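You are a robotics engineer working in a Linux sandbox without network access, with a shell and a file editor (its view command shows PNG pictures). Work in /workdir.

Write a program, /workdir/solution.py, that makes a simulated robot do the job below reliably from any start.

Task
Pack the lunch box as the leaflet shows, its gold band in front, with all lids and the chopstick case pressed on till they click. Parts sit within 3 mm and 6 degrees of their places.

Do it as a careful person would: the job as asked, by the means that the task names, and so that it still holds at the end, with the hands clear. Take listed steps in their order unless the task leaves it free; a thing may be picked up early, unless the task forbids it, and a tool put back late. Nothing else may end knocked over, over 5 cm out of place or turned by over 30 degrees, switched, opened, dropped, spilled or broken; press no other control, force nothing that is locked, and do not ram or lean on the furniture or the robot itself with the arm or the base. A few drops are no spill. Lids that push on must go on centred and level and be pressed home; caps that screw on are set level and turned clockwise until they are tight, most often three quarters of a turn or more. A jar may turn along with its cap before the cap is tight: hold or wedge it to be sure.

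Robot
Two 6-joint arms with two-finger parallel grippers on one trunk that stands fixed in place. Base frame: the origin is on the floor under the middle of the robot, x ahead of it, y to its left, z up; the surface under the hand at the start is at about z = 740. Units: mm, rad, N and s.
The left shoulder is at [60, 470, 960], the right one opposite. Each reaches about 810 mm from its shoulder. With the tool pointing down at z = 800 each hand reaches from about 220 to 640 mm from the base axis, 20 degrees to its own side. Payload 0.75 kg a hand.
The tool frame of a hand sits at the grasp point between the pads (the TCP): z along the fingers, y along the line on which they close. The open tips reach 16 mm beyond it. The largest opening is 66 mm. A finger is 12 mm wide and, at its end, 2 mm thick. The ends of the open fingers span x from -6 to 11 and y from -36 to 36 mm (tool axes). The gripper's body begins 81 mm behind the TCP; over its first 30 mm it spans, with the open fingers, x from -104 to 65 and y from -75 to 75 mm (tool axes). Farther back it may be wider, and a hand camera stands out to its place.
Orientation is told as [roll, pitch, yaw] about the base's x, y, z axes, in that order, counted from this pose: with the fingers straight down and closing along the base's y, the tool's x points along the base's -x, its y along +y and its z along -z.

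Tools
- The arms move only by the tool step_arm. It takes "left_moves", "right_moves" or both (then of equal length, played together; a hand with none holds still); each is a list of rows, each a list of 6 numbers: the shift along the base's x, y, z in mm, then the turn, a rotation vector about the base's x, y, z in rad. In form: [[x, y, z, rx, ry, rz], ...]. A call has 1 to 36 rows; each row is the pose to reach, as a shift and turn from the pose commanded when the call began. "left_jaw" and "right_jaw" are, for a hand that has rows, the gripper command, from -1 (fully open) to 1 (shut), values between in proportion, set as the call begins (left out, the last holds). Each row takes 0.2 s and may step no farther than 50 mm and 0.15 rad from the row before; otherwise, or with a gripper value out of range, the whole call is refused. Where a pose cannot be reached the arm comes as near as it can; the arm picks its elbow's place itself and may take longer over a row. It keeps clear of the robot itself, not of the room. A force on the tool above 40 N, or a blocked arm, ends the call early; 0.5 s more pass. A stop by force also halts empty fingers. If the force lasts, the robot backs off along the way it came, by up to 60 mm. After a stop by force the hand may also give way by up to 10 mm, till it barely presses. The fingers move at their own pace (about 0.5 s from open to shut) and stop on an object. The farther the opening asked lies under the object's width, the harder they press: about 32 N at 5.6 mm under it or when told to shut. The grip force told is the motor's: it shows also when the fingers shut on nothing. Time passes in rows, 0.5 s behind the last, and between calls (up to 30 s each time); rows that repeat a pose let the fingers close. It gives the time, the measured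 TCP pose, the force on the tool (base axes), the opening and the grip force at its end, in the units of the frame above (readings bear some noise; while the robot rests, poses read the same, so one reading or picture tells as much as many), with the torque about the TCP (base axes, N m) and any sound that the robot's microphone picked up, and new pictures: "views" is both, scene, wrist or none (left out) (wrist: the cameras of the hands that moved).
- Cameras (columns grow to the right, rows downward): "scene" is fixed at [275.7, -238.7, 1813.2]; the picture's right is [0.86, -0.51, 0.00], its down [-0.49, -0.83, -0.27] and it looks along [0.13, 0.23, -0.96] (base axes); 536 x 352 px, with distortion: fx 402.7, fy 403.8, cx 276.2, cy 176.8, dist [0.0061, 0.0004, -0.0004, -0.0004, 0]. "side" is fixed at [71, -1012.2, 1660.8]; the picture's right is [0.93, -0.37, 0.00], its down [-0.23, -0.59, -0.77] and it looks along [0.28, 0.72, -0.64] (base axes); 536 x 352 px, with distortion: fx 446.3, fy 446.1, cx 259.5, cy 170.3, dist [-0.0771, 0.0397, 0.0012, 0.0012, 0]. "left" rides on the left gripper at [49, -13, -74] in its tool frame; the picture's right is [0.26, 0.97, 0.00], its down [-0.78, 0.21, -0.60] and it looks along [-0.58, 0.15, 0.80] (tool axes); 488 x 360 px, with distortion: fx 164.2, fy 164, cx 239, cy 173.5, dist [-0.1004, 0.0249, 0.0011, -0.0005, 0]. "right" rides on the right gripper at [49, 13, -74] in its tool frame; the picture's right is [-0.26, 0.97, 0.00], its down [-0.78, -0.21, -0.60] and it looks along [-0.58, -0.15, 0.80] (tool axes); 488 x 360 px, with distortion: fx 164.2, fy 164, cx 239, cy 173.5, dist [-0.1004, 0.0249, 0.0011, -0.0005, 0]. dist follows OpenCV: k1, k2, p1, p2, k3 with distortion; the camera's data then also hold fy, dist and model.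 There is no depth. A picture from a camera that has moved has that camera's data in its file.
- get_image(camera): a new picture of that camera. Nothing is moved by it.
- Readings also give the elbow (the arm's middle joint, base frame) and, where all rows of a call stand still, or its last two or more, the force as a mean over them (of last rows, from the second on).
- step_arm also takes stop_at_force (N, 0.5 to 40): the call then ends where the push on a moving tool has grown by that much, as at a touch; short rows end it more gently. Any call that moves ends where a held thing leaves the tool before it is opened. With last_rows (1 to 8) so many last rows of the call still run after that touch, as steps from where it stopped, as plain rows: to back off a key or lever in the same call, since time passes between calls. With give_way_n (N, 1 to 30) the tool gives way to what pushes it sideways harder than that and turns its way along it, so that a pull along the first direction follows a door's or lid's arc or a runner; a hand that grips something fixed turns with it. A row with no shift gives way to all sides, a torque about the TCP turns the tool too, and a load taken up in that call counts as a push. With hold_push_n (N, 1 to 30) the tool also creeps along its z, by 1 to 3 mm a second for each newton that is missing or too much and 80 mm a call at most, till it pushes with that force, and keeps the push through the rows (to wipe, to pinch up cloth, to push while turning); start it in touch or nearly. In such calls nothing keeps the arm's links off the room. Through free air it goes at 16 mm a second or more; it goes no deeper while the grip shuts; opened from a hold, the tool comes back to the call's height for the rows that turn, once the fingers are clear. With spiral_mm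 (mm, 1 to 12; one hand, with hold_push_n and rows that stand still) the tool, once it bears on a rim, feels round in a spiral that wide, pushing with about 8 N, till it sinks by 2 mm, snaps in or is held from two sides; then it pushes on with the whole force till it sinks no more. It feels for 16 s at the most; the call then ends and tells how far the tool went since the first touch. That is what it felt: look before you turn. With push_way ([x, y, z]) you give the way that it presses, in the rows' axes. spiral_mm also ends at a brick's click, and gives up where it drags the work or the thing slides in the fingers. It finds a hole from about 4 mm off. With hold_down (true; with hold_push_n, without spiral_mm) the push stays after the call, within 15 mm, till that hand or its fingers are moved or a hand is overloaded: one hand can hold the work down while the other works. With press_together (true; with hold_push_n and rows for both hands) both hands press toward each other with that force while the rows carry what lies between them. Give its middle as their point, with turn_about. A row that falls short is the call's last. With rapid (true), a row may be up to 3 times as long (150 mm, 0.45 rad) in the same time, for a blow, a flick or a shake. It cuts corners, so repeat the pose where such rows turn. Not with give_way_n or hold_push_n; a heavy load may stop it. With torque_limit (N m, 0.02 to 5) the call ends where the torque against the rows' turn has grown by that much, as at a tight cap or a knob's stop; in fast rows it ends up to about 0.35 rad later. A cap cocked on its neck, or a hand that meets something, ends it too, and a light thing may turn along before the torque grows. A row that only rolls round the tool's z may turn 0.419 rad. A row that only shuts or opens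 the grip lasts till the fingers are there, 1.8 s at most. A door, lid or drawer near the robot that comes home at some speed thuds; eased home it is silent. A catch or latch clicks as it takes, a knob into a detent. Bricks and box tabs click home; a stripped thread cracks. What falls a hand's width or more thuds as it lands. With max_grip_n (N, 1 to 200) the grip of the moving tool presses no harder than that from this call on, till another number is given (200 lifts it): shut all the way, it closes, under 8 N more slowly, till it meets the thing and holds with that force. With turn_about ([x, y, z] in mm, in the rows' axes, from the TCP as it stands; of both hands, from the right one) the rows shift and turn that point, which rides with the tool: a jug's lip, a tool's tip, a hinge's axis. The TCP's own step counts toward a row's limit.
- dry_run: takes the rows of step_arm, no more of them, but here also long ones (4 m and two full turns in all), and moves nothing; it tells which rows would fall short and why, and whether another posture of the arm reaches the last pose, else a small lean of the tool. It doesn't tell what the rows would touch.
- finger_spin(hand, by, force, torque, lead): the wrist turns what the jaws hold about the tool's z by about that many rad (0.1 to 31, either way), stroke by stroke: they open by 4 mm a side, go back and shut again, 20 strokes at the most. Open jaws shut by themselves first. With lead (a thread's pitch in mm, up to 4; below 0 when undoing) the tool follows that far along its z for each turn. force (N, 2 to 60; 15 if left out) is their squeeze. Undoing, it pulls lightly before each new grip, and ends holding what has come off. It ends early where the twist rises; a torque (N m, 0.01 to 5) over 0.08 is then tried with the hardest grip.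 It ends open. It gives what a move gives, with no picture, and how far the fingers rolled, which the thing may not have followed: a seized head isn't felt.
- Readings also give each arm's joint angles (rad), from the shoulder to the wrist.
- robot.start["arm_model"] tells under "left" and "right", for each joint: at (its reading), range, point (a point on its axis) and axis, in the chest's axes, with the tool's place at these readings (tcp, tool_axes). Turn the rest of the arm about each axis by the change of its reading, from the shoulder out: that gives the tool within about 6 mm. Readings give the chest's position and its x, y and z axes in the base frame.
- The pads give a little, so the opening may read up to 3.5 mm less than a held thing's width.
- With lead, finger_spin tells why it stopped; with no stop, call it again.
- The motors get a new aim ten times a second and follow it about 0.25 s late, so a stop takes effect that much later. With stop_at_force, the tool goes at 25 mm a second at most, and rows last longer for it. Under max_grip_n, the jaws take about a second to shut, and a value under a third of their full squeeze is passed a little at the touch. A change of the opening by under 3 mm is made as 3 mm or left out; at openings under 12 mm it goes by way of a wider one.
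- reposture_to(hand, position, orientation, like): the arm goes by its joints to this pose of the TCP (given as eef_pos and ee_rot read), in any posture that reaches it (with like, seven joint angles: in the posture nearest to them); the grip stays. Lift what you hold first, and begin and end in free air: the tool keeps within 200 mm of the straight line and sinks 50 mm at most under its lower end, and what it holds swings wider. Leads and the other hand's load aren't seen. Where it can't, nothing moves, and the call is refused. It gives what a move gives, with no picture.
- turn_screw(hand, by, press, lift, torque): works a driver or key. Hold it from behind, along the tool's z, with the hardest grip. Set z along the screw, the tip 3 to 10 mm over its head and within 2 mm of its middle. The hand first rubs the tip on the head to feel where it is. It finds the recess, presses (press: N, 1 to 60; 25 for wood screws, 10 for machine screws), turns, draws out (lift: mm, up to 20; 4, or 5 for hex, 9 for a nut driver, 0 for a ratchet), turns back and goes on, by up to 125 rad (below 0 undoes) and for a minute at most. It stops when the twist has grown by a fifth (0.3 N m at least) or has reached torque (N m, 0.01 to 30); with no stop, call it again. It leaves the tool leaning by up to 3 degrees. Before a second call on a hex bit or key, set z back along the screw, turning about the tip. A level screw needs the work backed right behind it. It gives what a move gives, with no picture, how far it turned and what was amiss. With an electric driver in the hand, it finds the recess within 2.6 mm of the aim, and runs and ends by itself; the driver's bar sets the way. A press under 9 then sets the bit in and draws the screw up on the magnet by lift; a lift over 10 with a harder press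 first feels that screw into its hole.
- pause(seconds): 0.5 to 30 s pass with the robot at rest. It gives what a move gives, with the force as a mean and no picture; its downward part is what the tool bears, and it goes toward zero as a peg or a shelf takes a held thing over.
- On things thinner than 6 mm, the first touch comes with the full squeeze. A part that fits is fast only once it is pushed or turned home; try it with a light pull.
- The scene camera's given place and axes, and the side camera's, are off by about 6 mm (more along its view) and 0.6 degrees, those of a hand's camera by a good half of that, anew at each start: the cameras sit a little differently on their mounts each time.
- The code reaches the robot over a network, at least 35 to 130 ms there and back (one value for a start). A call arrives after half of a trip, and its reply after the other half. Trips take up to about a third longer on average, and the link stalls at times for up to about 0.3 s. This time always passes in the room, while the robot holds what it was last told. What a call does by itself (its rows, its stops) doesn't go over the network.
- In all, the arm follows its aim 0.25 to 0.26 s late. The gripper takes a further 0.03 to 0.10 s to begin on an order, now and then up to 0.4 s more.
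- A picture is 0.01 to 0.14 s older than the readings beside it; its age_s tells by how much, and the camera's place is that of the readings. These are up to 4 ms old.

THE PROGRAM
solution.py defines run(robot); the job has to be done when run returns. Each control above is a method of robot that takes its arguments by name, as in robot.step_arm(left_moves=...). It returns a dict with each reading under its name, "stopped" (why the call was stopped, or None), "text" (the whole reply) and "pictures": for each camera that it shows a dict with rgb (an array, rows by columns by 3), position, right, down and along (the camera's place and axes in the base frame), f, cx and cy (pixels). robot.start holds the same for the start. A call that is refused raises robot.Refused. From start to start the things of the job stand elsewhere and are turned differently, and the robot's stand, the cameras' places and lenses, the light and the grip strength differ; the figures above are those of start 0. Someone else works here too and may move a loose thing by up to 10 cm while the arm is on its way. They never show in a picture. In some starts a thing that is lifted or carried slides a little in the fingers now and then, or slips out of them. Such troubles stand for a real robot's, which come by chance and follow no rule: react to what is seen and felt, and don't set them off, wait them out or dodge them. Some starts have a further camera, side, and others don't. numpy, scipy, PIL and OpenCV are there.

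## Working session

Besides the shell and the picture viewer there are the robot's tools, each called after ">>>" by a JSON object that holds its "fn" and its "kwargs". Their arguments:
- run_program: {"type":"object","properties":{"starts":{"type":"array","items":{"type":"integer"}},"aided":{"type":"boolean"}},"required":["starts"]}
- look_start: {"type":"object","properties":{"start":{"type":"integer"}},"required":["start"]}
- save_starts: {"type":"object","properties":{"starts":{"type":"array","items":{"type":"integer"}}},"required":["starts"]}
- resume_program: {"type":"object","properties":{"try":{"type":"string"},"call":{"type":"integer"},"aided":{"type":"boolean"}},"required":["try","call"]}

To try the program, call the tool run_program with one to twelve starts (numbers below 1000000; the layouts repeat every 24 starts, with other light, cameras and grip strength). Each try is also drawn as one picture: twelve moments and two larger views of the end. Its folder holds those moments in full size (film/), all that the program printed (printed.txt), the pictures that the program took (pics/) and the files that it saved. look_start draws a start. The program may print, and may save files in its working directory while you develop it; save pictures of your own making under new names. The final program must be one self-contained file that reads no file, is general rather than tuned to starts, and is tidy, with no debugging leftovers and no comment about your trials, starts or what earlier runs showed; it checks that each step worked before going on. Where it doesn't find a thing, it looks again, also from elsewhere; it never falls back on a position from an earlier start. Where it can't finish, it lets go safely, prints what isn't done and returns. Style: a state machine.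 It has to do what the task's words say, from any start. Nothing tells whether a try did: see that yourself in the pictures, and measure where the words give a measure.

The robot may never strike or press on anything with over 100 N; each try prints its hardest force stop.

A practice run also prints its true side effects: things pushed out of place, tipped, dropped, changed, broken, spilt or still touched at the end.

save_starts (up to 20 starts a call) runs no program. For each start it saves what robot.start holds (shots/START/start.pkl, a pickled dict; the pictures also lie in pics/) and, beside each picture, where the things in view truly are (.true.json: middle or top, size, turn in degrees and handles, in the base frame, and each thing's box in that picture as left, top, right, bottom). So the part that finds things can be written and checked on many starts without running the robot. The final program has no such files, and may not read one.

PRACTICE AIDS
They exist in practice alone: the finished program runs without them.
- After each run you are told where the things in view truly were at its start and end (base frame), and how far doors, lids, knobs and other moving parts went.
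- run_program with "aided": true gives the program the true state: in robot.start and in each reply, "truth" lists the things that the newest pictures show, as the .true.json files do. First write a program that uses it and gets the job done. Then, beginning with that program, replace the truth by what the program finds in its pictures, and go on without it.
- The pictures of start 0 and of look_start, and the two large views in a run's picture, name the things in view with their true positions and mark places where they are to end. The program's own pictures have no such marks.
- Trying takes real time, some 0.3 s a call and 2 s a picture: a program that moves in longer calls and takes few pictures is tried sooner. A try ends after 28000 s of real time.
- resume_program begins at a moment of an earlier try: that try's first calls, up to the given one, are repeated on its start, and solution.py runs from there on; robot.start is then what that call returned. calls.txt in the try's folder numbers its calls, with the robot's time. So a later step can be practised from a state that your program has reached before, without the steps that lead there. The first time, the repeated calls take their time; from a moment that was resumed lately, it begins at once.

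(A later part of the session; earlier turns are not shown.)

```bash
cd /workdir; cat src/h_job.py
```

```text
# ---------------------------------------------------------------- the job

SURVEY = {"left": ((300, 80), (330, 290), (560, 250)), "right": ((300, -130), (300, -380), (540, -330))}


def is_bare(view, spot):
    """Whether the view shows no part at this spot of the tray."""
    pixels = view.project(spot + lathe((5, 0), (12, 0)))
    return all(sample(colour(view), pixels).mean() < 0.15 for colour in (is_yellow, is_kimchi, is_brown, is_green, is_black))


def flaw_of(part, off):
    """What is amiss with a part that has this pose in its place's frame, if anything; tries make it less strict."""
    kind = part.kind
    if kind.snaps and not part.clicked:
        return "is not clicked home"
    shift = abs(off[0][1]) if kind.slots else length(off[0][:2])
    turned = 0.0 if kind in (CUP, CUP_LID) else abs(wrap(yaw_of(off), 2 * np.pi if kind.edible else np.pi))
    if shift > (min(1.3 + 0.15 * part.tries, 2.4) if kind.round else 3.0) or turned > 0.075:
        return f"is {shift:.1f} mm and {np.degrees(turned):.0f} degrees off its place"
    return None


class Job:
    """The state machine: each state is a method that gives the next."""

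    def __init__(self, robot):
        self.robot = robot
        self.arms = [Arm(robot, "left"), Arm(robot, "right")]
        self.arm = self.arms[0]                     # the one at work
        self.scene = self.station = None
        self.part = self.plan = None                # the part in work, and how it is moved
        self.lie = self.seat = None                 # that move's start and goal, in the frames that they go with
        self.box_ready = self.goal_checked = False
        self.slides = self.stops = 0

    def run(self):
        state = self.survey
        state = getattr(self, 'resume', state) #dbg
        while state is not None:
            say('STATE', state.__name__, self.part.kind.name if self.part else '') #dbg
            remember(self, state) #dbg
            try:
                state = state()
            except Stopped:
                state = self.recover
            except (Failed, self.robot.Refused) as failure:
                print(f"Giving up: {failure}.")
                say('FAILED', failure) #dbg
                state = self.finish

    @property
    def start(self):
        """The pose from which the part in work is taken, as that part was last seen."""
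        return compose(self.part.pose, self.lie)

    @property
    def goal(self):
        """The pose in which it is put down, as the box or the part under it was last seen."""
        return compose(self.plan.base.pose if self.plan.base else self.scene.box, self.seat)

    @property
    def held_point(self):
        """The held part's origin, in the tool's axes."""
        return inverse(self.plan.grip)[0]

    # ---- moving

    def use(self, arm):
        """Get the other hand out of this one's way."""
        for other in self.arms:
            if other is not arm and distance(other.pose, rest_pose(other)) > 20:
                self.arm = other
                travel(other, rest_pose(other))
        self.arm = arm

    def above(self, tool, grip=None, room=10.0):
        """A tool pose raised till the hand, and the part that it has by this grip, clear all that stands about."""
        lowest = apply(tool, hand_points(OPEN))[:, 2].min()
        if grip is not None:
            lowest = min(lowest, apply(compose(tool, inverse(grip)), block(self.part.kind.size))[:, 2].min())
            lowest -= self.part.place[0][2] * self.part.clicked
        return raised(tool, self.scene.top([self.part]) + room - lowest)

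    def nearest_first(self, point):
        """The arms, with an empty hand before a full one and otherwise the nearer first."""
        return sorted(self.arms, key=lambda arm: (arm.shut, length(point - arm.shoulder)))

    def holding(self):
        if self.part is None or self.plan is None or self.plan.arm is None:
            return False
        width = self.part.kind.pinch[0]
        return self.plan.arm.shut and 0.7 * width - 1.5 < self.plan.arm.width < width + 6

    def let_go(self, width):
        """Open the fingers to this width, and draw the hand straight up."""
        arm = self.arm
        tool = arm.pose
        arm.grip(width, rows=4)
        arm.move(raised(tool, 22), pace=7)
        arm.move(self.above(tool, room=25.0), pace=20)
        arm.grip(OPEN)

    def touch(self, arm, spots, clear):
        """Touch one of these spots with the fingertips, if a look shows it clear, to correct the heights read."""
        self.use(arm)
        for spot in sorted(spots, key=lambda point: length(point - arm.shoulder)):
            toward = arm.shoulder - spot
            turns = [hand_turn(np.arctan2(toward[1], toward[0]), lean) for lean in np.arange(0, 0.45, 0.05)]
            pose = next((pose for pose in ((spot - tool @ TIP, tool) for tool in turns) if arm.margin(raised(pose, 70)) > 3), None)
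            if pose is None:
                continue
            travel(arm, raised(pose, 62))
            if not clear(arm.look(), spot):
                say('not clear', spot) #dbg
                continue
            arm.grip(0)
            arm.settle(raised(pose, 50), within=2.0)
            arm.move(raised(pose, 5), pace=7)
            arm.sink(11, 7.0, step=2.0)
            gap = apply(arm.pose, TIP + [[5, 0, 0], [-5, 0, 0]])[:, 2].min() - spot[2]
            say('level', arm.side, round(gap, 2), spot) #dbg
            if abs(gap) < 5:
                arm.level(spot, gap)
            arm.move(raised(pose, 70))
            arm.grip(OPEN)
            return

    # ---- looking

    def look_over(self, arm, point, height=300.0, roll=0.0):
        self.use(arm)
        travel(arm, view_pose(arm, point, height, back=30.0, roll=roll))
        return arm.look()

    def see_box(self, view, spread=4.0, least=0.65):
        """Follow the box in this view; tells whether it is seen about where it was."""
        fit = fit_box(view, self.scene.box, [spread, spread, 0.4, 0.002, 0.002, spread / 150])
        say('box', view.arm.side, difference(fit.pose, self.scene.box)[[0, 1, 2, 5]] * [1, 1, 1, 100], round(fit.support, 2), fit.count) #dbg
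        if fit.support < least or fit.count < 16:
            return False
        self.scene.move_box(flat_pose(*fit.pose[0][:2], TABLE, yaw_of(fit.pose)))
        return True

    def see_part(self, part, view, spread=4.0, least=0.6):
        """Follow a part in this view, by its skin or else its outline; tells whether it is seen about where it was."""
        fit = fit_part(part.kind, [view], part.pose, (spread, 0.5, 0.003, spread / 100),
                       neighbours=self.scene.twins(part, part.pose))
        say('part', part.kind.name, view.arm.side, difference(fit.pose, part.pose)[[0, 1, 2, 5]] * [1, 1, 1, 100], round(fit.support, 2), fit.count) #dbg
        pose = fit.pose if fit.support >= least and fit.count >= 15 else None
        if part.skin is not None and length(view.camera[0] - part.pose[0]) < 220:
            found, match = fit_skin(part.kind, part.skin, view, part.pose, 7.0, held=False)
            say('skin', part.kind.name, difference(found, part.pose)[[0, 1, 5]] * [1, 1, 100], round(match, 2)) #dbg
            if match > 0.5 or (match > 0.3 and distance(found, fit.pose) < 2.5 and swivel(found, part.pose) < 0.1):
                pose = found
        if pose is not None:
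            self.scene.put(part, upright(part.kind, pose, part.pose[0][2]))
        return pose is not None

    def see_start(self, view, spread, least=0.6):
        """Follow the part that is to be taken, and the box if it lies in that; tells whether the plan still suits."""
        before = self.part.pose
        if self.scene.is_in_box(self.part):
            self.see_box(view, spread)
        return self.see_part(self.part, view, spread, least) and swivel(self.part.pose, before) < 0.15

    def see_neighbours(self, view):
        """Make sure of the small parts round the one in work; tells whether they all still stand where they stood."""
        for other in self.scene.parts:
            before = other.pose
            if (other.kind.round and other is not self.part and not self.scene.is_in_box(other)
                    and distance(before, self.part.pose) < 160
                    and view.shows(view.project(apply(before, other.kind.corners))).mean() > 0.8
                    and not self.see_part(other, view, least=0.4)):
                self.find_part(other)
                if distance(other.pose, before) > 6:
                    return False
        return True

    def see_held(self, view):
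        """Measure the grip on the part in work, and leave that part out of the view."""
        plan, part, kind = self.plan, self.part, self.part.kind
        pose = expected = compose(view.tool, inverse(plan.grip))
        match = 0.0
        if part.skin is not None:
            pose, match = fit_skin(kind, part.skin, view, expected, 7.0, held=True)
        if match < 0.45:
            twins = self.scene.twins(part, expected) if kind is CUP_LID else ()
            fits = [fit_part(kind, [view], expected, (3.0, 1.5, 0.02, 0.03), (12, 7, 4, 2.5), twins)]
            if fits[0].support < 0.7 and not kind.edible:
                fits.append(fit_part(kind, [view], expected, (6.0, 5.0, 0.12, 0.06), (24, 16, 10, 6, 4, 2.5), twins))
            fit = fits[-1] if fits[-1].support > fits[0].support + 0.15 else fits[0]
            pose = fit.pose if fit.support > 0.5 and fit.count >= 12 else expected
            match = [round(f.support, 2) for f in fits], fit.count #dbg
        say('held', difference(compose(inverse(expected), pose), flat_pose(0, 0, 0)) * [1, 1, 1, 100, 100, 100], match, view.width) #dbg
        plan.grip = compose(inverse(pose), view.tool)
        view.hide(apply(pose, block(CLIP if kind is BOX_LID else kind.size)), view.hidden)

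    def see_goal(self, view, spread):
        """Follow what the held part is to go in or on; tells whether that is seen about where it was."""
        base = self.plan.base
        if base is self.scene.lid:
            return self.see_part(base, view, spread)
        if beyond(self.goal[0], self.scene.box, BOX) > 0:
            return True
        seen = self.see_box(view, spread, 0.3 if self.part.kind is BOX_LID else 0.65)
        return (base is not None and self.see_part(base, view, 1.5 if seen else spread)) or seen

    def find_box(self):
        """Look for the box from above, with one hand and then with the other."""
        for arm, roll in itertools.product(self.nearest_first(self.scene.box[0]), (0.0, 0.8)):
            view = self.look_over(arm, self.scene.box[0], 330.0, roll * arm.sign)
            if self.see_box(view):
                return
            guess = search_box(view, self.scene.box[0][:2] - 300, self.scene.box[0][:2] + 300)
            if guess is not None:
                fit = fit_box(view, aligned(guess, self.scene.box), [15, 15, 1, 0.003, 0.003, 0.1], (16, 10, 6, 4, 2.5))
                if fit.support > 0.65:
                    self.scene.move_box(flat_pose(*fit.pose[0][:2], TABLE, yaw_of(fit.pose)))
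                    return
        raise Failed("the lunch box is not found again")

    def find_part(self, part):
        """Look for a part round where it was, then all over the table."""
        views = []
        near = [(self.nearest_first(part.pose[0])[0], part.pose[0], 150.0)]
        far = [(arm, np.r_[spot, TABLE], 600.0) for arm in self.arms for spot in SURVEY[arm.side]]
        for (arm, spot, span), roll in itertools.product(near + far, (0.0, 1.2, -1.2)):
            views = views[-8:] + [self.look_over(arm, spot, 260.0, roll)]
            low, high = np.maximum(part.pose[0][:2] - span, WORK_LOW), np.minimum(part.pose[0][:2] + span, WORK_HIGH)
            pose = next(self.scene.candidates(part, views, low, high), None)
            if pose is not None:
                self.scene.put(part, (pose[0], part.pose[1]) if part.kind.round else aligned(pose, part.pose))
                return
        raise Failed(f"the {part.kind.name} is not found again")

    # ---- states: getting ready

    def survey(self):
        """Calibrate the arms, find all the parts, and choose where to pack."""
        for self.arm in self.arms:
            self.arm.restart()
            travel(self.arm, rest_pose(self.arm))
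        box, views = calibrate_arms(self.arms)
        extra['cal'] = [(a.offset, a.mount, a.base) for a in self.arms]; extra['box'] = box #dbg
        for roll in (0.0, 1.0, -1.0):
            views += [self.look_over(arm, np.r_[spot, TABLE], 340.0, roll) for arm in self.arms for spot in SURVEY[arm.side]]
            scene = Scene(box, views)
            if scene.find_all(views):
                self.station = plan_station(scene, self.arms)
                self.scene = scene
                return self.level_tray
        raise Failed("not all parts are found")

    def level_tray(self):
        tray = self.scene.tray
        self.touch(self.nearest_first(tray[0])[0], apply(tray, [[-34, 0, 4], [34, 0, 4]]), is_bare)
        return self.clear_way

    def clear_way(self):
        """Park the cups and their lids that stand where the box has to go."""
        path = plan_slide(self.scene, self.station)
        self.part = next((part for part in self.scene.of(CUP, CUP_LID) if part.pose[0][2] < TABLE + 2
                          and min(beyond(part.pose[0], box, BOX) for box in path) < 48), None)
        return self.approach if self.part else self.fetch_box

    def fetch_box(self):
        """Slide the box toward its station, held by a wall."""
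        scene = self.scene
        self.slides += 1
        path = plan_slide(scene, self.station)
        arm, grip, count = plan_drag(scene, self.arms, path)
        if self.slides > 8 or arm is None:
            raise Failed("the box cannot be brought within reach")
        self.use(arm)
        arm.grip(30)
        before = scene.box
        travel(arm, raised(compose(scene.box, grip), 45))
        if not self.see_box(arm.look()):
            self.find_box()
        if distance(scene.box, before) > 8 or swivel(scene.box, before) > 0.06:
            arm.grip(OPEN)
            return self.clear_way
        self.use(arm)
        travel(arm, raised(compose(scene.box, grip), 45), height=0.0)
        arm.settle(raised(compose(scene.box, grip), 30), within=2.0)
        arm.move(compose(scene.box, grip), pace=10)
        arm.grip(0, rows=5)
        say('wall', arm.width) #dbg
        if arm.width > 1.0:
            arm.move(*(compose(box, grip) for box in path[:count]), pace=14)
            end = compose(path[count - 1], grip)
            arm.move(nudged(end, np.clip(difference(end, arm.pose), -8, 8) * [1, 1, 0, 0, 0, 1]), pace=5)
            scene.move_box(path[count - 1])
        self.let_go(18)
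        self.find_box()
        say('station error', difference(scene.box, self.station)[[0, 1, 5]] * [1, 1, 57]) #dbg
        there = distance(scene.box, self.station) < 4 + 2 * self.slides and swivel(scene.box, self.station) < 0.07
< truncated lines 299-320 >
...    plan, direct = plan_route(scene, self.arms, part, [scene.place_of(part)] if self.box_ready else parking(scene, part))
        self.plan, self.goal_checked = plan, False
        if plan.arm is None:
            return False
        plan.final = direct and self.box_ready
        if plan.final:
            plan.base = None if part.clicked else part.base
        elif beyond(plan.goal[0], scene.lid.pose, BOX_LID.size) < 0:
            plan.base = scene.lid
        self.lie = compose(inverse(part.pose), plan.start)
        self.seat = compose(inverse(plan.base.pose if plan.base else scene.box), plan.goal)
        say('plan', plan.arm.side, round(plan.effort, 1), apply(plan.grip, PAD), np.round(np.degrees(np.arccos(-plan.grip[1][2, 2]))), plan.final) #dbg
        return True

    def approach(self):
        """Plan how to take the part, look over it and its neighbours, and measure it from above that grip."""
        part = self.part
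        part.tries += 1
        if part.tries > 12:
            raise Failed(f"the {part.kind.name} does not get to its place")
        if not self.choose_transfer():
            if not self.box_ready or distance(self.scene.box, self.station) < 15:
                raise Failed(f"no hand can bring the {part.kind.name} to its place")
            self.box_ready, self.slides = False, 0
            return self.clear_way
        arm = self.plan.arm
        if not self.scene.is_in_box(part):
            view = self.look_over(arm, part.pose[0], 230.0)
            if not self.see_start(view, 4.0):
                return self.search_part
            if part.kind.round and not self.see_neighbours(view):
                return self.approach
        self.use(arm)
        travel(arm, self.above(compose(self.start, self.plan.grip), room=20.0))
        return self.take if self.see_start(arm.look(), 3.0 if part.kind.round else 1.5) else self.search_part

    def search_part(self):
        self.find_part(self.part)
        return self.next_step

    def take(self):
        """Measure the part once more from just above it and grip it; lift it, unless it is all but in its place."""
        part, plan, arm = self.part, self.plan, self.arm
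        kind, tool = part.kind, compose(self.start, plan.grip)
        solids = self.scene.solids([part, part.base] if part.clicked else [part])
        openings = [min(kind.pinch[0] + more, OPEN) for more in (20, 14, 9, 6)]
        opening = next((w for w in openings if clearance(apply(tool, hand_points(w)), solids) > 3), kind.pinch[0] + 4)
        rise = next(h for h in np.arange(kind.size[2] - kind.pinch[1] + 16, 200, 3)
                    if clearance(apply(raised(tool, h), hand_points(OPEN)), solids) > 3)
        arm.move(raised(tool, rise), pace=20)
        view = arm.look()
        if not self.see_start(view, 1.5, least=0.45):
            return self.search_part
        if kind.edible:
            part.skin = skin_of(kind, view, part.pose)
        tool = compose(self.start, plan.grip)
        arm.grip(opening)
        arm.settle(raised(tool, rise), within=1.2)
        arm.move(raised(tool, 0.7), pace=8)
        arm.nudge(tool, PAD, within=1.0, tries=2)
        arm.grip(0, kind.squeeze, rows=9)
        say('gripped', arm.width, arm.reply[arm.side + '_grip_force'], difference(arm.pose, tool) * [1, 1, 1, 100, 100, 100]) #dbg
        if not self.holding():
            self.let_go(opening)
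            return self.search_part
        astray = apply(inverse(self.start), apply(arm.pose, PAD)) - apply(plan.grip, PAD)
        closing = plan.grip[1][:, 1]
        plan.grip = plan.grip[0] + astray - (astray @ closing) * closing, plan.grip[1]
        arm.clicked = False
        if (plan.final and kind.round and part.clicked == kind.snaps and distance(self.start, self.goal) < 5
                and (not kind.edible or swivel(self.start, self.goal) < 0.06)):
            return self.ease_in
        arm.move(raised(tool, 20), pace=7)
        arm.move(self.above(tool, plan.grip), pace=20)
        return self.carry

    def vantage(self):
        """Where the hand first looks at its goal from: over it, or aside so that the held part does not hide its base."""
        plan = self.plan
        hover = self.above(compose(self.goal, plan.grip), plan.grip, 45.0)
        spots = [(np.r_[(plan.base.pose[0] - hover[1] @ [30, y, 0])[:2], hover[0][2]], hover[1]) for y in (-60, 60) if plan.base]
        return max(spots + [hover], key=lambda pose: min(plan.arm.margin(pose), 0.0 if pose is hover else 50.0))

    def carry(self):
        """Bring the part over its goal, and measure both: first from afar, then from close by."""
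        plan, arm = self.plan, self.plan.arm
        self.use(arm)
        hover = self.vantage()
        travel(arm, hover, hover[0][2], pace=25)
        for spread in (4.0, 1.2):
            view = arm.look()
            if not self.holding():
                return self.recover
            self.see_held(view)
            if not self.see_goal(view, spread) and not self.goal_checked:
                return self.search_goal
            self.goal_checked = True
            hover = self.above(compose(self.goal, plan.grip), plan.grip, 7.0)
            travel(arm, hover, arm.pose[0][2], pace=15)
            arm.settle(hover, self.held_point, tries=1 if spread > 2 else 4)
        say('over', difference(compose(arm.pose, inverse(plan.grip)), compose(hover, inverse(plan.grip))) * [1, 1, 1, 100, 100, 100]) #dbg
        if self.part.kind.slots:
            return self.slot_in
        return self.set_on if self.part.kind.snaps and plan.final and not self.part.clicked else self.set_down

    def search_goal(self):
        """Look with the free hand whether what the held part is to go in or on has been moved."""
        scene = self.scene
        box, lid = scene.box, scene.lid.pose
        if self.plan.base is scene.lid and not scene.lid.packed:
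            self.find_part(scene.lid)
            scene.lid.pose = lid if distance(scene.lid.pose, lid) < 5 else scene.lid.pose
        else:
            self.find_box()
            scene.move_box(box if distance(scene.box, box) < 5 else scene.box)
        self.goal_checked = True
        return self.carry if strain(self.plan.arm, compose(self.goal, self.plan.grip)) < np.inf else self.put_back

    def put_back(self):
        """Stand the held part where it was taken from."""
        plan, arm = self.plan, self.plan.arm
        tool = compose(self.start, plan.grip)
        self.use(arm)
        travel(arm, self.above(tool, plan.grip))
        arm.settle(self.above(tool, plan.grip), self.held_point)
        arm.move(raised(tool, 12), pace=7)
        arm.sink(12, 5.0)
        self.let_go(self.part.kind.pinch[0] + 8)
        return self.next_step

    def try_again(self):
        """Lift a part that has met something on its way down."""
        self.part.tries += 1
        self.arm.move(self.above(self.arm.pose, self.plan.grip), pace=8)
        if self.part.tries > 12:
            raise Failed(f"the {self.part.kind.name} does not go in")
        return self.put_back if self.part.kind.round and self.part.tries % 3 == 0 else self.carry

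    def ease_over(self, tries=6):
        """Bring the held part sideways right over its goal.  A cup or its lid keeps whatever yaw it has."""
        arm, goal = self.arm, self.goal
        if self.part.kind in (CUP, CUP_LID):
            goal = goal[0], compose(arm.pose, inverse(self.plan.grip))[1]
        arm.nudge(compose(goal, self.plan.grip), self.held_point, tries=tries)

    def short_of_goal(self):
        """How far the held part still is above its goal."""
        return apply(self.arm.pose, self.held_point)[2] - self.goal[0][2]

    def slot_in(self):
        """Dip one end of a divider into the box and lead it to the wall; then level it and lower it between the ribs."""
        part, plan, arm = self.part, self.plan, self.arm
        size = part.kind.size[0]

        def held(end, rise, inset, height):
            corner, tilt = np.array([end * size / 2, 0, 0]), rot_y(end * rise / size)
            return compose(compose(self.goal, (corner - tilt @ corner + [-end * inset, 0, height], tilt)), plan.grip)
        end = max((1, -1), key=lambda end: min(arm.margin(held(end, 15, 4, 58)), 20) + end * apply(plan.grip, PAD)[0] / 20)
        arm.move(held(end, 15, 4, 58), pace=10)
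        arm.settle(held(end, 15, 4, 58), self.held_point, within=1.0)
        arm.move(held(end, 15, 4, 44), pace=5)
        arm.move(held(end, 15, -3.5, 44), pace=2)
        arm.move(held(end, 0, -3.2, 44), pace=4)
        arm.move(held(end, 0, -2.8, 40), pace=2)
        arm.sink(44, 12.0, step=4.0)
        say('down', difference(compose(arm.pose, inverse(plan.grip)), self.goal) * [1, 1, 1, 100, 100, 100], arm.push) #dbg
        if self.short_of_goal() > 5:
            return self.try_again
        part.pose = self.goal
        arm.move(arm.pose)
        self.let_go(14)
        return self.inspect

    def set_down(self):
        self.arm.move(raised(compose(self.goal, self.plan.grip), 1.2), pace=7)
        return self.ease_in

    def ease_in(self):
        """Ease the held part sideways into its place, and let go."""
        part, goal = self.part, self.goal
        if self.plan.final:
            self.ease_over()
        say('down', difference(compose(self.arm.pose, inverse(self.plan.grip)), goal) * [1, 1, 1, 100, 100, 100], self.arm.push) #dbg
        self.scene.put(part, flat_pose(*goal[0], yaw_of(compose(self.arm.pose, inverse(self.plan.grip)))))
        self.let_go(part.kind.pinch[0] + (4 if self.scene.is_in_box(part) else 12))
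        return self.inspect

    def set_on(self):
        """Lower a lid or the case till it bears on its seat, and press it home where the grip is firm enough."""
        part, plan, arm = self.part, self.plan, self.arm
        arm.move(raised(compose(self.goal, plan.grip), 9 if part.kind is CUP_LID else 11), pace=7)
        self.ease_over()
        arm.sink(self.short_of_goal() + (part.kind is not CUP_LID), 5.0)
        say('down', difference(compose(arm.pose, inverse(plan.grip)), self.goal) * [1, 1, 1, 100, 100, 100], arm.push) #dbg
        if self.short_of_goal() > part.kind.proud + 3 and not arm.clicked:
            return self.try_again
        if part.kind is CUP_LID:
            part.base.pose = self.scene.place_of(part.base)
            self.ease_over(tries=3)
        elif not arm.clicked:
            arm.sink(self.short_of_goal() + 3, MOST_PUSH)
            say('pressed', difference(compose(arm.pose, inverse(plan.grip)), self.goal) * [1, 1, 1, 100, 100, 100], arm.push) #dbg
            arm.move(arm.pose)
        return self.release

    def release(self):
        part = self.part
        part.pose = raised(self.goal, part.kind.proud)
        self.let_go(part.kind.pinch[0] + 4)
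        return self.inspect if self.note_click() else self.press

    def note_click(self):
        """Tells whether the part in work has just clicked home.  The box's lid and the case are then there for good."""
        part = self.part
        if not self.arm.clicked or not part.kind.snaps or part.clicked:
            return False
        part.pose, part.clicked, part.packed = raised(part.pose, -part.kind.proud), True, not part.kind.round
        return True

    def press(self):
        """Press on the middle of a lid or the case with the shut fingers, till it clicks."""
        part, arm = self.part, self.arm
        if not self.see_part(part, arm.look(), 2.0, least=0.45):
            return self.search_part
        tool = compose(self.goal, self.plan.grip)[1]
        top = apply(part.pose, (CASE_SEAT if part.kind is BOX_LID else part.kind.size[2]) * UP)
        tool = top - tool @ TIP, tool
        arm.grip(0, rows=4)
        arm.move(raised(tool, 22), pace=15)
        arm.settle(raised(tool, 22))
        arm.move(raised(tool, 4), pace=6)
        arm.nudge(tool, TIP, within=0.8, tries=3)
        arm.sink(8, 5.0)
        say('contact', difference(arm.pose, tool)[:3], arm.push) #dbg
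        if arm.pose[0][2] - tool[0][2] < 3 and not arm.clicked:
            arm.sink(part.kind.proud + 6, MOST_PUSH)
        say('pressed', difference(arm.pose, tool)[:3], arm.push) #dbg
        arm.move(raised(arm.pose, 12), pace=5)
        arm.move(self.above(tool, room=25.0))
        arm.grip(OPEN)
        self.note_click()
        return self.inspect

    def inspect(self):
        """Measure the part where it has been put; it counts as packed only if that is its place."""
        part, scene = self.part, self.scene
        view = self.arm.look()
        if scene.is_in_box(part):
            self.see_box(view, 2.0)
        if not self.see_part(part, view, least=0.5) and not part.packed:
            return self.search_part
        if self.plan.final:
            part.flaw = flaw_of(part, compose(inverse(scene.place_of(part)), part.pose))
            say('PLACED', part.kind.name, compose(inverse(scene.place_of(part)), part.pose)[0], round(np.degrees(swivel(part.pose, scene.place_of(part))), 1), part.clicked, part.flaw) #dbg
            part.packed = part.flaw is None or part.tries >= 9 or part.packed
        return self.next_step

    # ---- states: when things go wrong, and the end

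    def recover(self):
        """After a stop: go on with the part if it is still in the hand, else look for it."""
        part, arm = self.part, self.arm
        self.stops += 1
        if self.stops > 12 or self.scene is None:
            raise Failed("a hand keeps running into something")
        if self.holding() and arm is self.plan.arm:
            return self.release if arm.clicked and part.kind.snaps else self.try_again
        if part and arm.shut and arm is self.plan.arm:
            self.note_click()
            part.pose = flat_pose(*arm.pose[0][:2], TABLE, yaw_of(compose(arm.pose, inverse(self.plan.grip))))
        elif arm.shut:
            arm.grip(18, rows=4)
        arm.move(raised(arm.pose, max(self.above(arm.pose, room=25.0)[0][2] - arm.pose[0][2], 10.0)), pace=12)
        arm.grip(OPEN)
        arm.restart()
        if self.holding():
            return self.carry
        if not self.scene.lid.clicked:
            self.find_box()
        return self.search_part if part else self.next_step

    def finish(self):
        """Put back what a hand still holds, draw the hands clear, and tell what is not done."""
        with contextlib.suppress(Stopped, self.robot.Refused):
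            if self.holding():
                self.put_back()
        for arm in self.arms:
            with contextlib.suppress(Stopped, self.robot.Refused):
                if arm.shut:
                    arm.grip(arm.width + 12)
                travel(arm, rest_pose(arm))
        for part in self.scene.parts if self.scene else leaflet():
            if part.flaw or not part.packed:
                print(f"Not done: the {part.kind.name} {part.flaw or 'is not packed'}.")


def run(robot):
    Job(robot).run()
```

```bash
cd /workdir; sed -n 296,322p src/h_job.py; cat src/a_base.py src/b_arm.py
```

```text
        self.find_box()
        say('station error', difference(scene.box, self.station)[[0, 1, 5]] * [1, 1, 57]) #dbg
        there = distance(scene.box, self.station) < 4 + 2 * self.slides and swivel(scene.box, self.station) < 0.07
        return self.level_box if there else self.clear_way

    def level_box(self):
        self.box_ready = True
        if not self.scene.parts[0].packed:
            for arm in sorted(self.arms, key=lambda arm: arm is not self.arm):
                self.touch(arm, apply(self.scene.box, [[x, y, WALL] for x in (-55, 55) for y in (-30, 30)]),
                           lambda view, spot: self.see_box(view))
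        return self.next_step

    # ---- states: one part after the other

    def next_step(self):
        if not self.box_ready:
            return self.clear_way
        self.part = next((part for part in self.scene.parts if not part.packed), None)
        return self.approach if self.part else self.finish

    def choose_transfer(self):
        """Plan the next move of the part in work; tells whether there is one."""
        part, scene = self.part, self.scene
        plan, direct = plan_route(scene, self.arms, part, [scene.place_of(part)] if self.box_ready else parking(scene, part))
        self.plan, self.goal_checked = plan, False
        if plan.arm is None:
"""Pack the lunch box as its leaflet shows.

The hand cameras first calibrate both arms against the box rim and the fingertips.  A state machine then
brings the box within reach of both arms and works through the leaflet, measuring each part just before it
is taken and again after it is put down.  Units are mm, rad and N; a pose is a pair (position, rotation).
"""
import contextlib
import itertools
from dataclasses import dataclass

import cv2
import numpy as np
from scipy.ndimage import map_coordinates
from scipy.optimize import least_squares
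from scipy.spatial.transform import Rotation

TABLE = 740.0
UP = np.array([0.0, 0.0, 1.0])


class Failed(Exception):
    """A step could not be done; the message tells what is left undone."""


class Stopped(Exception):
    """A move was cut short: the hand met something, or lost what it held."""


# ---------------------------------------------------------------- geometry

def turn(vector):
    """Rotation matrix of a rotation vector."""
    return cv2.Rodrigues(np.array(vector, float))[0]


def turn_of(matrix):
    """Rotation vector of a rotation matrix."""
    return Rotation.from_matrix(matrix).as_rotvec()


def rot_z(angle):
    c, s = np.cos(angle), np.sin(angle)
    return np.array([[c, -s, 0.0], [s, c, 0.0], [0.0, 0.0, 1.0]])


def rot_y(angle):
    c, s = np.cos(angle), np.sin(angle)
    return np.array([[c, 0.0, s], [0.0, 1.0, 0.0], [-s, 0.0, c]])


def wrap(angle, period=2 * np.pi):
    return (angle + period / 2) % period - period / 2


def length(vector):
    return float(np.linalg.norm(vector))


def distance(a, b):
    """How far two poses lie apart, seen from above."""
    return length((a[0] - b[0])[:2])


def flat_pose(x, y, z, yaw=0.0):
    return np.array([x, y, z], float), rot_z(yaw)


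def yaw_of(pose):
    return float(np.arctan2(pose[1][1, 0], pose[1][0, 0]))


def swivel(a, b):
    """How far two poses are turned against each other, seen from above."""
    return abs(wrap(yaw_of(a) - yaw_of(b)))


def compose(a, b):
    return a[0] + a[1] @ b[0], a[1] @ b[1]


def inverse(a):
    return -a[1].T @ a[0], a[1].T


def apply(pose, points):
    return pose[0] + np.asarray(points, float) @ pose[1].T


def nudged(pose, step):
    """The pose shifted by step[:3] and turned about its own origin by step[3:], in the outer axes."""
    return pose[0] + step[:3], turn(step[3:]) @ pose[1]


def difference(a, b):
    """The step that nudges pose b into pose a."""
    return np.r_[a[0] - b[0], turn_of(a[1] @ b[1].T)]


def raised(pose, height):
    return pose[0] + height * UP, pose[1]


def hand_turn(yaw, lean=0.0):
    """Fingers down with the camera's side toward yaw; lean tips the hand over toward the camera's side."""
    return rot_z(yaw) @ rot_y(lean) @ np.diag([1.0, -1.0, -1.0])


# ---------------------------------------------------------------- the arms

UPPER_ARM = np.array([59.5, 0.0, 300.0])
FOREARM, HAND = 300.0, 200.0
ELBOW_OFFSET = np.arctan2(UPPER_ARM[0], UPPER_ARM[2])
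MOST_REACH = 596.0                                  # shoulder to wrist, short of a straight elbow
JOINT_LOW = np.array([-2.9, -1.0, 0.3, -1.5, 0.25, -2.95])
JOINT_HIGH = np.array([2.9, 1.205, 2.6, 1.5, 2.15, 2.95])
OPEN = 66.0
MOST_PUSH = 35.0
TIP = np.array([2.5, 0.0, 16.0])                    # middle between the fingertips, tool axes
HAND_BODY = np.array(list(itertools.product((-104.0, 65.0), (-96.0, 96.0), (-81.0, -150.0))))
TRUNK_FRONT, TRUNK_TOP = 145.0, 980.0
SWING = np.array([0.014, 0.05, 0.04, 0.025, 0.03, 0.025])       # more than friction holds each joint back


def forward(shoulder, q):
    swing = rot_z(q[0])
    fore = swing @ rot_y(q[1] + q[2])
    tool = fore @ rot_z(q[3]) @ rot_y(q[4]) @ rot_z(q[5])
    return shoulder + swing @ rot_y(q[1]) @ UPPER_ARM + FOREARM * fore[:, 2] + HAND * tool[:, 2], tool


def backward(shoulder, pose):
    """Joint angles (elbow up) for a tool pose."""
    wrist = pose[0] - HAND * pose[1][:, 2] - shoulder
    upper = length(UPPER_ARM)
    bend = np.arccos(np.clip((wrist @ wrist - upper ** 2 - FOREARM ** 2) / (2 * upper * FOREARM), -1, 1))
    swing = np.arctan2(wrist[1], wrist[0])
    lift = (np.arctan2(np.hypot(wrist[0], wrist[1]), wrist[2]) - ELBOW_OFFSET
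            - np.arctan2(FOREARM * np.sin(bend), upper + FOREARM * np.cos(bend)))
    m = (rot_z(swing) @ rot_y(lift + bend + ELBOW_OFFSET)).T @ pose[1]
    return np.array([swing, lift, bend + ELBOW_OFFSET, np.arctan2(m[1, 2], m[0, 2]),
                     np.arccos(np.clip(m[2, 2], -1, 1)), np.arctan2(m[2, 1], -m[2, 0])])


class Arm:
    """One arm, moved by true poses: it makes up for its encoders' offsets and for its joints' friction."""

    def __init__(self, robot, side):
        self.robot, self.side = robot, side
        self.sign = 1 if side == "left" else -1
        self.shoulder = np.array([60.0, 470.0 * self.sign, 960.0])
        self.base = self.shoulder, np.eye(3)        # where the shoulder truly is
        self.offset = np.zeros(6)                   # true joint angles less the read ones
        self.way = np.ones(6)                       # the way that each joint last moved
        self.trim = np.zeros((2, 6))                # learnt lag of each joint, going back and going forth
        self.doubt = np.diag([4.0, 0.006, 0.006]) ** 2      # about the shoulder's height and tilts
        self.tint = np.ones(3)                      # its camera's colour cast
        self.shut = self.clicked = False
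        self.read(robot.start)
        self.aim = self.q                           # the readings that the joints were last led to
        self.command = forward(self.shoulder, self.q)
        picture = robot.start["pictures"][side]
        self.mount = compose(inverse(self.command), camera_pose(picture))

    def read(self, reply):
        self.reply = reply
        tool = Rotation.from_euler("xyz", reply[self.side + "_ee_rot"]).as_matrix() @ np.diag([-1.0, 1.0, -1.0])
        self.q = backward(self.shoulder, (np.array(reply[self.side + "_eef_pos"], float), tool))
        self.width = reply[self.side + "_gripper_width"]
        self.push = reply[self.side + "_force"][2]
        self.clicked |= any(sound in str(reply.get("heard")) for sound in ("snap", "click"))

    @property
    def pose(self):
        return self.pose_at(self.q)

    def pose_at(self, q):
        """Where the tool truly is at these readings."""
        return compose(self.base, forward(0.0, q + self.offset))

    def joints(self, pose):
        """The readings at which the tool truly has this pose."""
        return backward(0.0, compose(inverse(self.base), pose)) - self.offset

    def margin(self, pose):
        """How well the pose lies within reach, roughly in mm; below zero it is out of reach."""
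        room = MOST_REACH - length(pose[0] - HAND * pose[1][:, 2] - self.base[0])
        q = self.joints(pose)
        body = apply(forward(self.shoulder, q), HAND_BODY)
        trunk = np.maximum(body[:, 0] - TRUNK_FRONT, body[:, 2] - TRUNK_TOP).min()
        return min(room, trunk, 400 * (q - JOINT_LOW).min(), 400 * (JOINT_HIGH - q).min())

    def jacobian(self, q, point):
        """Step of a point that rides with the tool, and the tool's turn, for each radian of each joint."""
        def at(angles):
            return compose(self.pose_at(angles), (point, np.eye(3)))
        return np.array([difference(at(q + 1e-4 * e), at(q)) for e in np.eye(6)]).T / 1e-4

    def lag(self, q, way):
        """How far the command has to lead joints that move this way."""
        pose = forward(self.shoulder, q)
        radius = length((pose[0] - HAND * pose[1][:, 2] - self.shoulder)[:2])
        back = np.array([-0.003, -radius * 7e-5, -0.011, -0.0015, -0.0025, -0.0025])
        forth = np.array([0.003, -0.003, -0.002, 0.0015, 0.0025, 0.0025])
        return np.where(way > 0, forth + self.trim[1], back + self.trim[0])

    def send(self, commands, **options):
        """Play commanded joint angles, one row each, split up where a row would be too long."""
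        poses, last = [], self.command
        for q in commands:
            pose = forward(self.shoulder, q)
            step = difference(pose, last)
            parts = int(max(length(step[:3]) / 48, length(step[3:]) / 0.14)) + 1
            poses += [nudged(last, step * (i + 1) / parts) for i in range(parts)]
            last = pose
        while poses:
            count = len(poses) if len(poses) <= 36 else 18
            batch, poses = poses[:count], poses[count:]
            rows = [difference(pose, self.command).tolist() for pose in batch]
            self.command = batch[-1]
            reply = self.robot.step_arm(**{self.side + "_moves": rows}, **options)
            self.read(reply)
            if reply["stopped"]:
                self.command, self.aim = forward(self.shoulder, self.q), self.q
                raise Stopped(reply["stopped"])
            if any("out of reach" in key for key in reply):
                self.restart()

    def restart(self):
        """Make the commanded pose known again, where the arm stands."""
        self.way, self.aim = np.ones(6), self.q
        self.command = forward(self.shoulder, self.q + self.lag(self.q, self.way))
        angles = Rotation.from_matrix(self.command[1] @ np.diag([-1.0, 1.0, -1.0])).as_euler("xyz")
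        with contextlib.suppress(self.robot.Refused):
            self.read(self.robot.reposture_to(hand=self.side, position=self.command[0].tolist(),
                                              orientation=angles.tolist(), like=list(self.reply[self.side + "_joint angles"])))

    def follow(self, goals):
        """Lead the joints through these readings, and rest at the last."""
        command, last = backward(self.shoulder, self.command), self.aim
        commands = []
        for q in goals:
            onward = (q - last) * self.way
            moving = (onward > 0) | (onward < -0.004)
            self.way = np.where(onward < -0.004, -self.way, self.way)
            command = np.where(moving, q + self.lag(q, self.way), command)
            last = np.where(moving, q, last)
            commands.append(command)
        self.aim = last
        self.send(commands + commands[-1:])

    def line(self, start, end, pace):
        """Readings along a straight line, pace mm a row; the wrist's roll goes the way that its joint allows."""
        a, b = self.joints(start), self.joints(end)
        roll = b[5] - a[5]
        step = difference((end[0], end[1] @ rot_z(-roll)), start)
        rows = int(max(length(step[:3]), 280 * length(step[3:]), 200 * abs(roll)) / pace) + 1
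        path = []
        for share in np.arange(1, rows + 1) / rows:
            position, tool = nudged(start, step * share)
            path.append(self.joints((position, tool @ rot_z(roll * share))))
        return path

    def move(self, *poses, pace=30.0):
        """Go through these poses on straight lines, and ease into the last."""
        stops = (self.pose_at(self.aim),) + poses
        path = [self.aim] + [q for a, b in zip(stops, poses) for q in self.line(a, b, pace)]
        self.follow(path[1:-1] + [path[-1] + share * (path[-2] - path[-1]) for share in (0.4, 0.1, 0.0)])

    def settle(self, pose, point=TIP, within=0.8, tries=4):
        """Come to a pose with each joint moving as it will on the way down, till a point of the tool is in place."""
        goal = self.joints(pose)
        down = self.joints(raised(pose, -40)) - goal
        for _ in range(tries):
            self.way, self.aim = np.where(abs(down) > 0.004, np.sign(down), 1.0), goal
            self.send([goal + self.lag(goal, self.way) - share * self.way * SWING
                       for share in (1.0, 0.7, 0.45, 0.3, 0.2, 0.1, 0.0, 0.0)])
            self.trim[(self.way > 0).astype(int), range(6)] += 0.6 * np.clip(goal - self.q, -0.01, 0.01)
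            error = apply(self.pose, point) - apply(pose, point)
            if length(error[:2]) < within and abs(error[2]) < 2 * within:
                break

    def nudge(self, pose, point, within=0.6, tries=6):
        """Bring a point of the tool sideways into place, and its yaw, with the wrist alone, whose friction is least."""
        for _ in range(tries):
            error = np.r_[apply(pose, point) - apply(self.pose, point), difference(pose, self.pose)[3:]][[0, 1, 5]]
            say('  nudge', error * [1, 1, 100], self.push) #dbg
            if length(error[:2]) < within and abs(error[2]) < 0.02:
                break
            step = np.r_[0, 0, 0, np.linalg.solve(self.jacobian(self.q, point)[[0, 1, 5], 3:], 0.7 * error)]
            step /= max(1.0, abs(step[:5]).max() / 0.015)
            self.aim = self.aim + step
            self.send([backward(self.shoulder, self.command) + step] * 2)

    def sink(self, depth, force, step=1.5):
        """Go straight down, by depth at most, till the push has grown by force or something clicks.

        Once the tool is held up, each joint is led on by its share of an upright push, so that nothing is dragged.
        """
        start, free, clicked = self.pose_at(self.aim), self.push, self.clicked
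        slope = self.jacobian(self.aim, TIP)[2]
        lead = 0.0
        while self.clicked == clicked and self.push < min(free + force, MOST_PUSH) and lead < depth + force:
            sunk = start[0][2] - self.pose[0][2]
            if sunk > depth - step / 2:
                break
            lead += step if self.push < 20 else 1.0
            sunk = min(lead, sunk + step)
            self.follow([self.joints(raised(start, -sunk)) - (lead - sunk) * slope / (slope @ slope)])
            say('  sink', round(lead, 1), self.pose[0] - start[0], self.reply[self.side + '_force'], self.width) #dbg
            free = min(free, self.push)

    def level(self, point, gap):
        """Raise and tilt the shoulder's model, given that at this point the fingertips truly lie lower by gap."""
        lever = point - self.base[0]
        slope = np.array([1.0, lever[1], -lever[0]])
        gain = self.doubt @ slope / (slope @ self.doubt @ slope + 0.2)
        self.doubt = self.doubt - np.outer(gain, slope @ self.doubt)
        self.base = nudged(self.base, np.r_[0, 0, -gain * gap, 0])

    def grip(self, width, force=200.0, rows=3):
        """Set the opening, or shut with width 0, and wait for the fingers."""
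        jaw = float(np.clip(1 - width / 33.0, -1, 1))
        self.shut = width == 0
        self.send([backward(self.shoulder, self.command)] * rows, max_grip_n=force, **{self.side + "_jaw": jaw})

    def look(self):
        """A picture from this hand, at rest."""
        self.read(self.robot.pause(seconds=0.5))
        return View(self.robot.get_image(camera=self.side)["pictures"][self.side], self)
```

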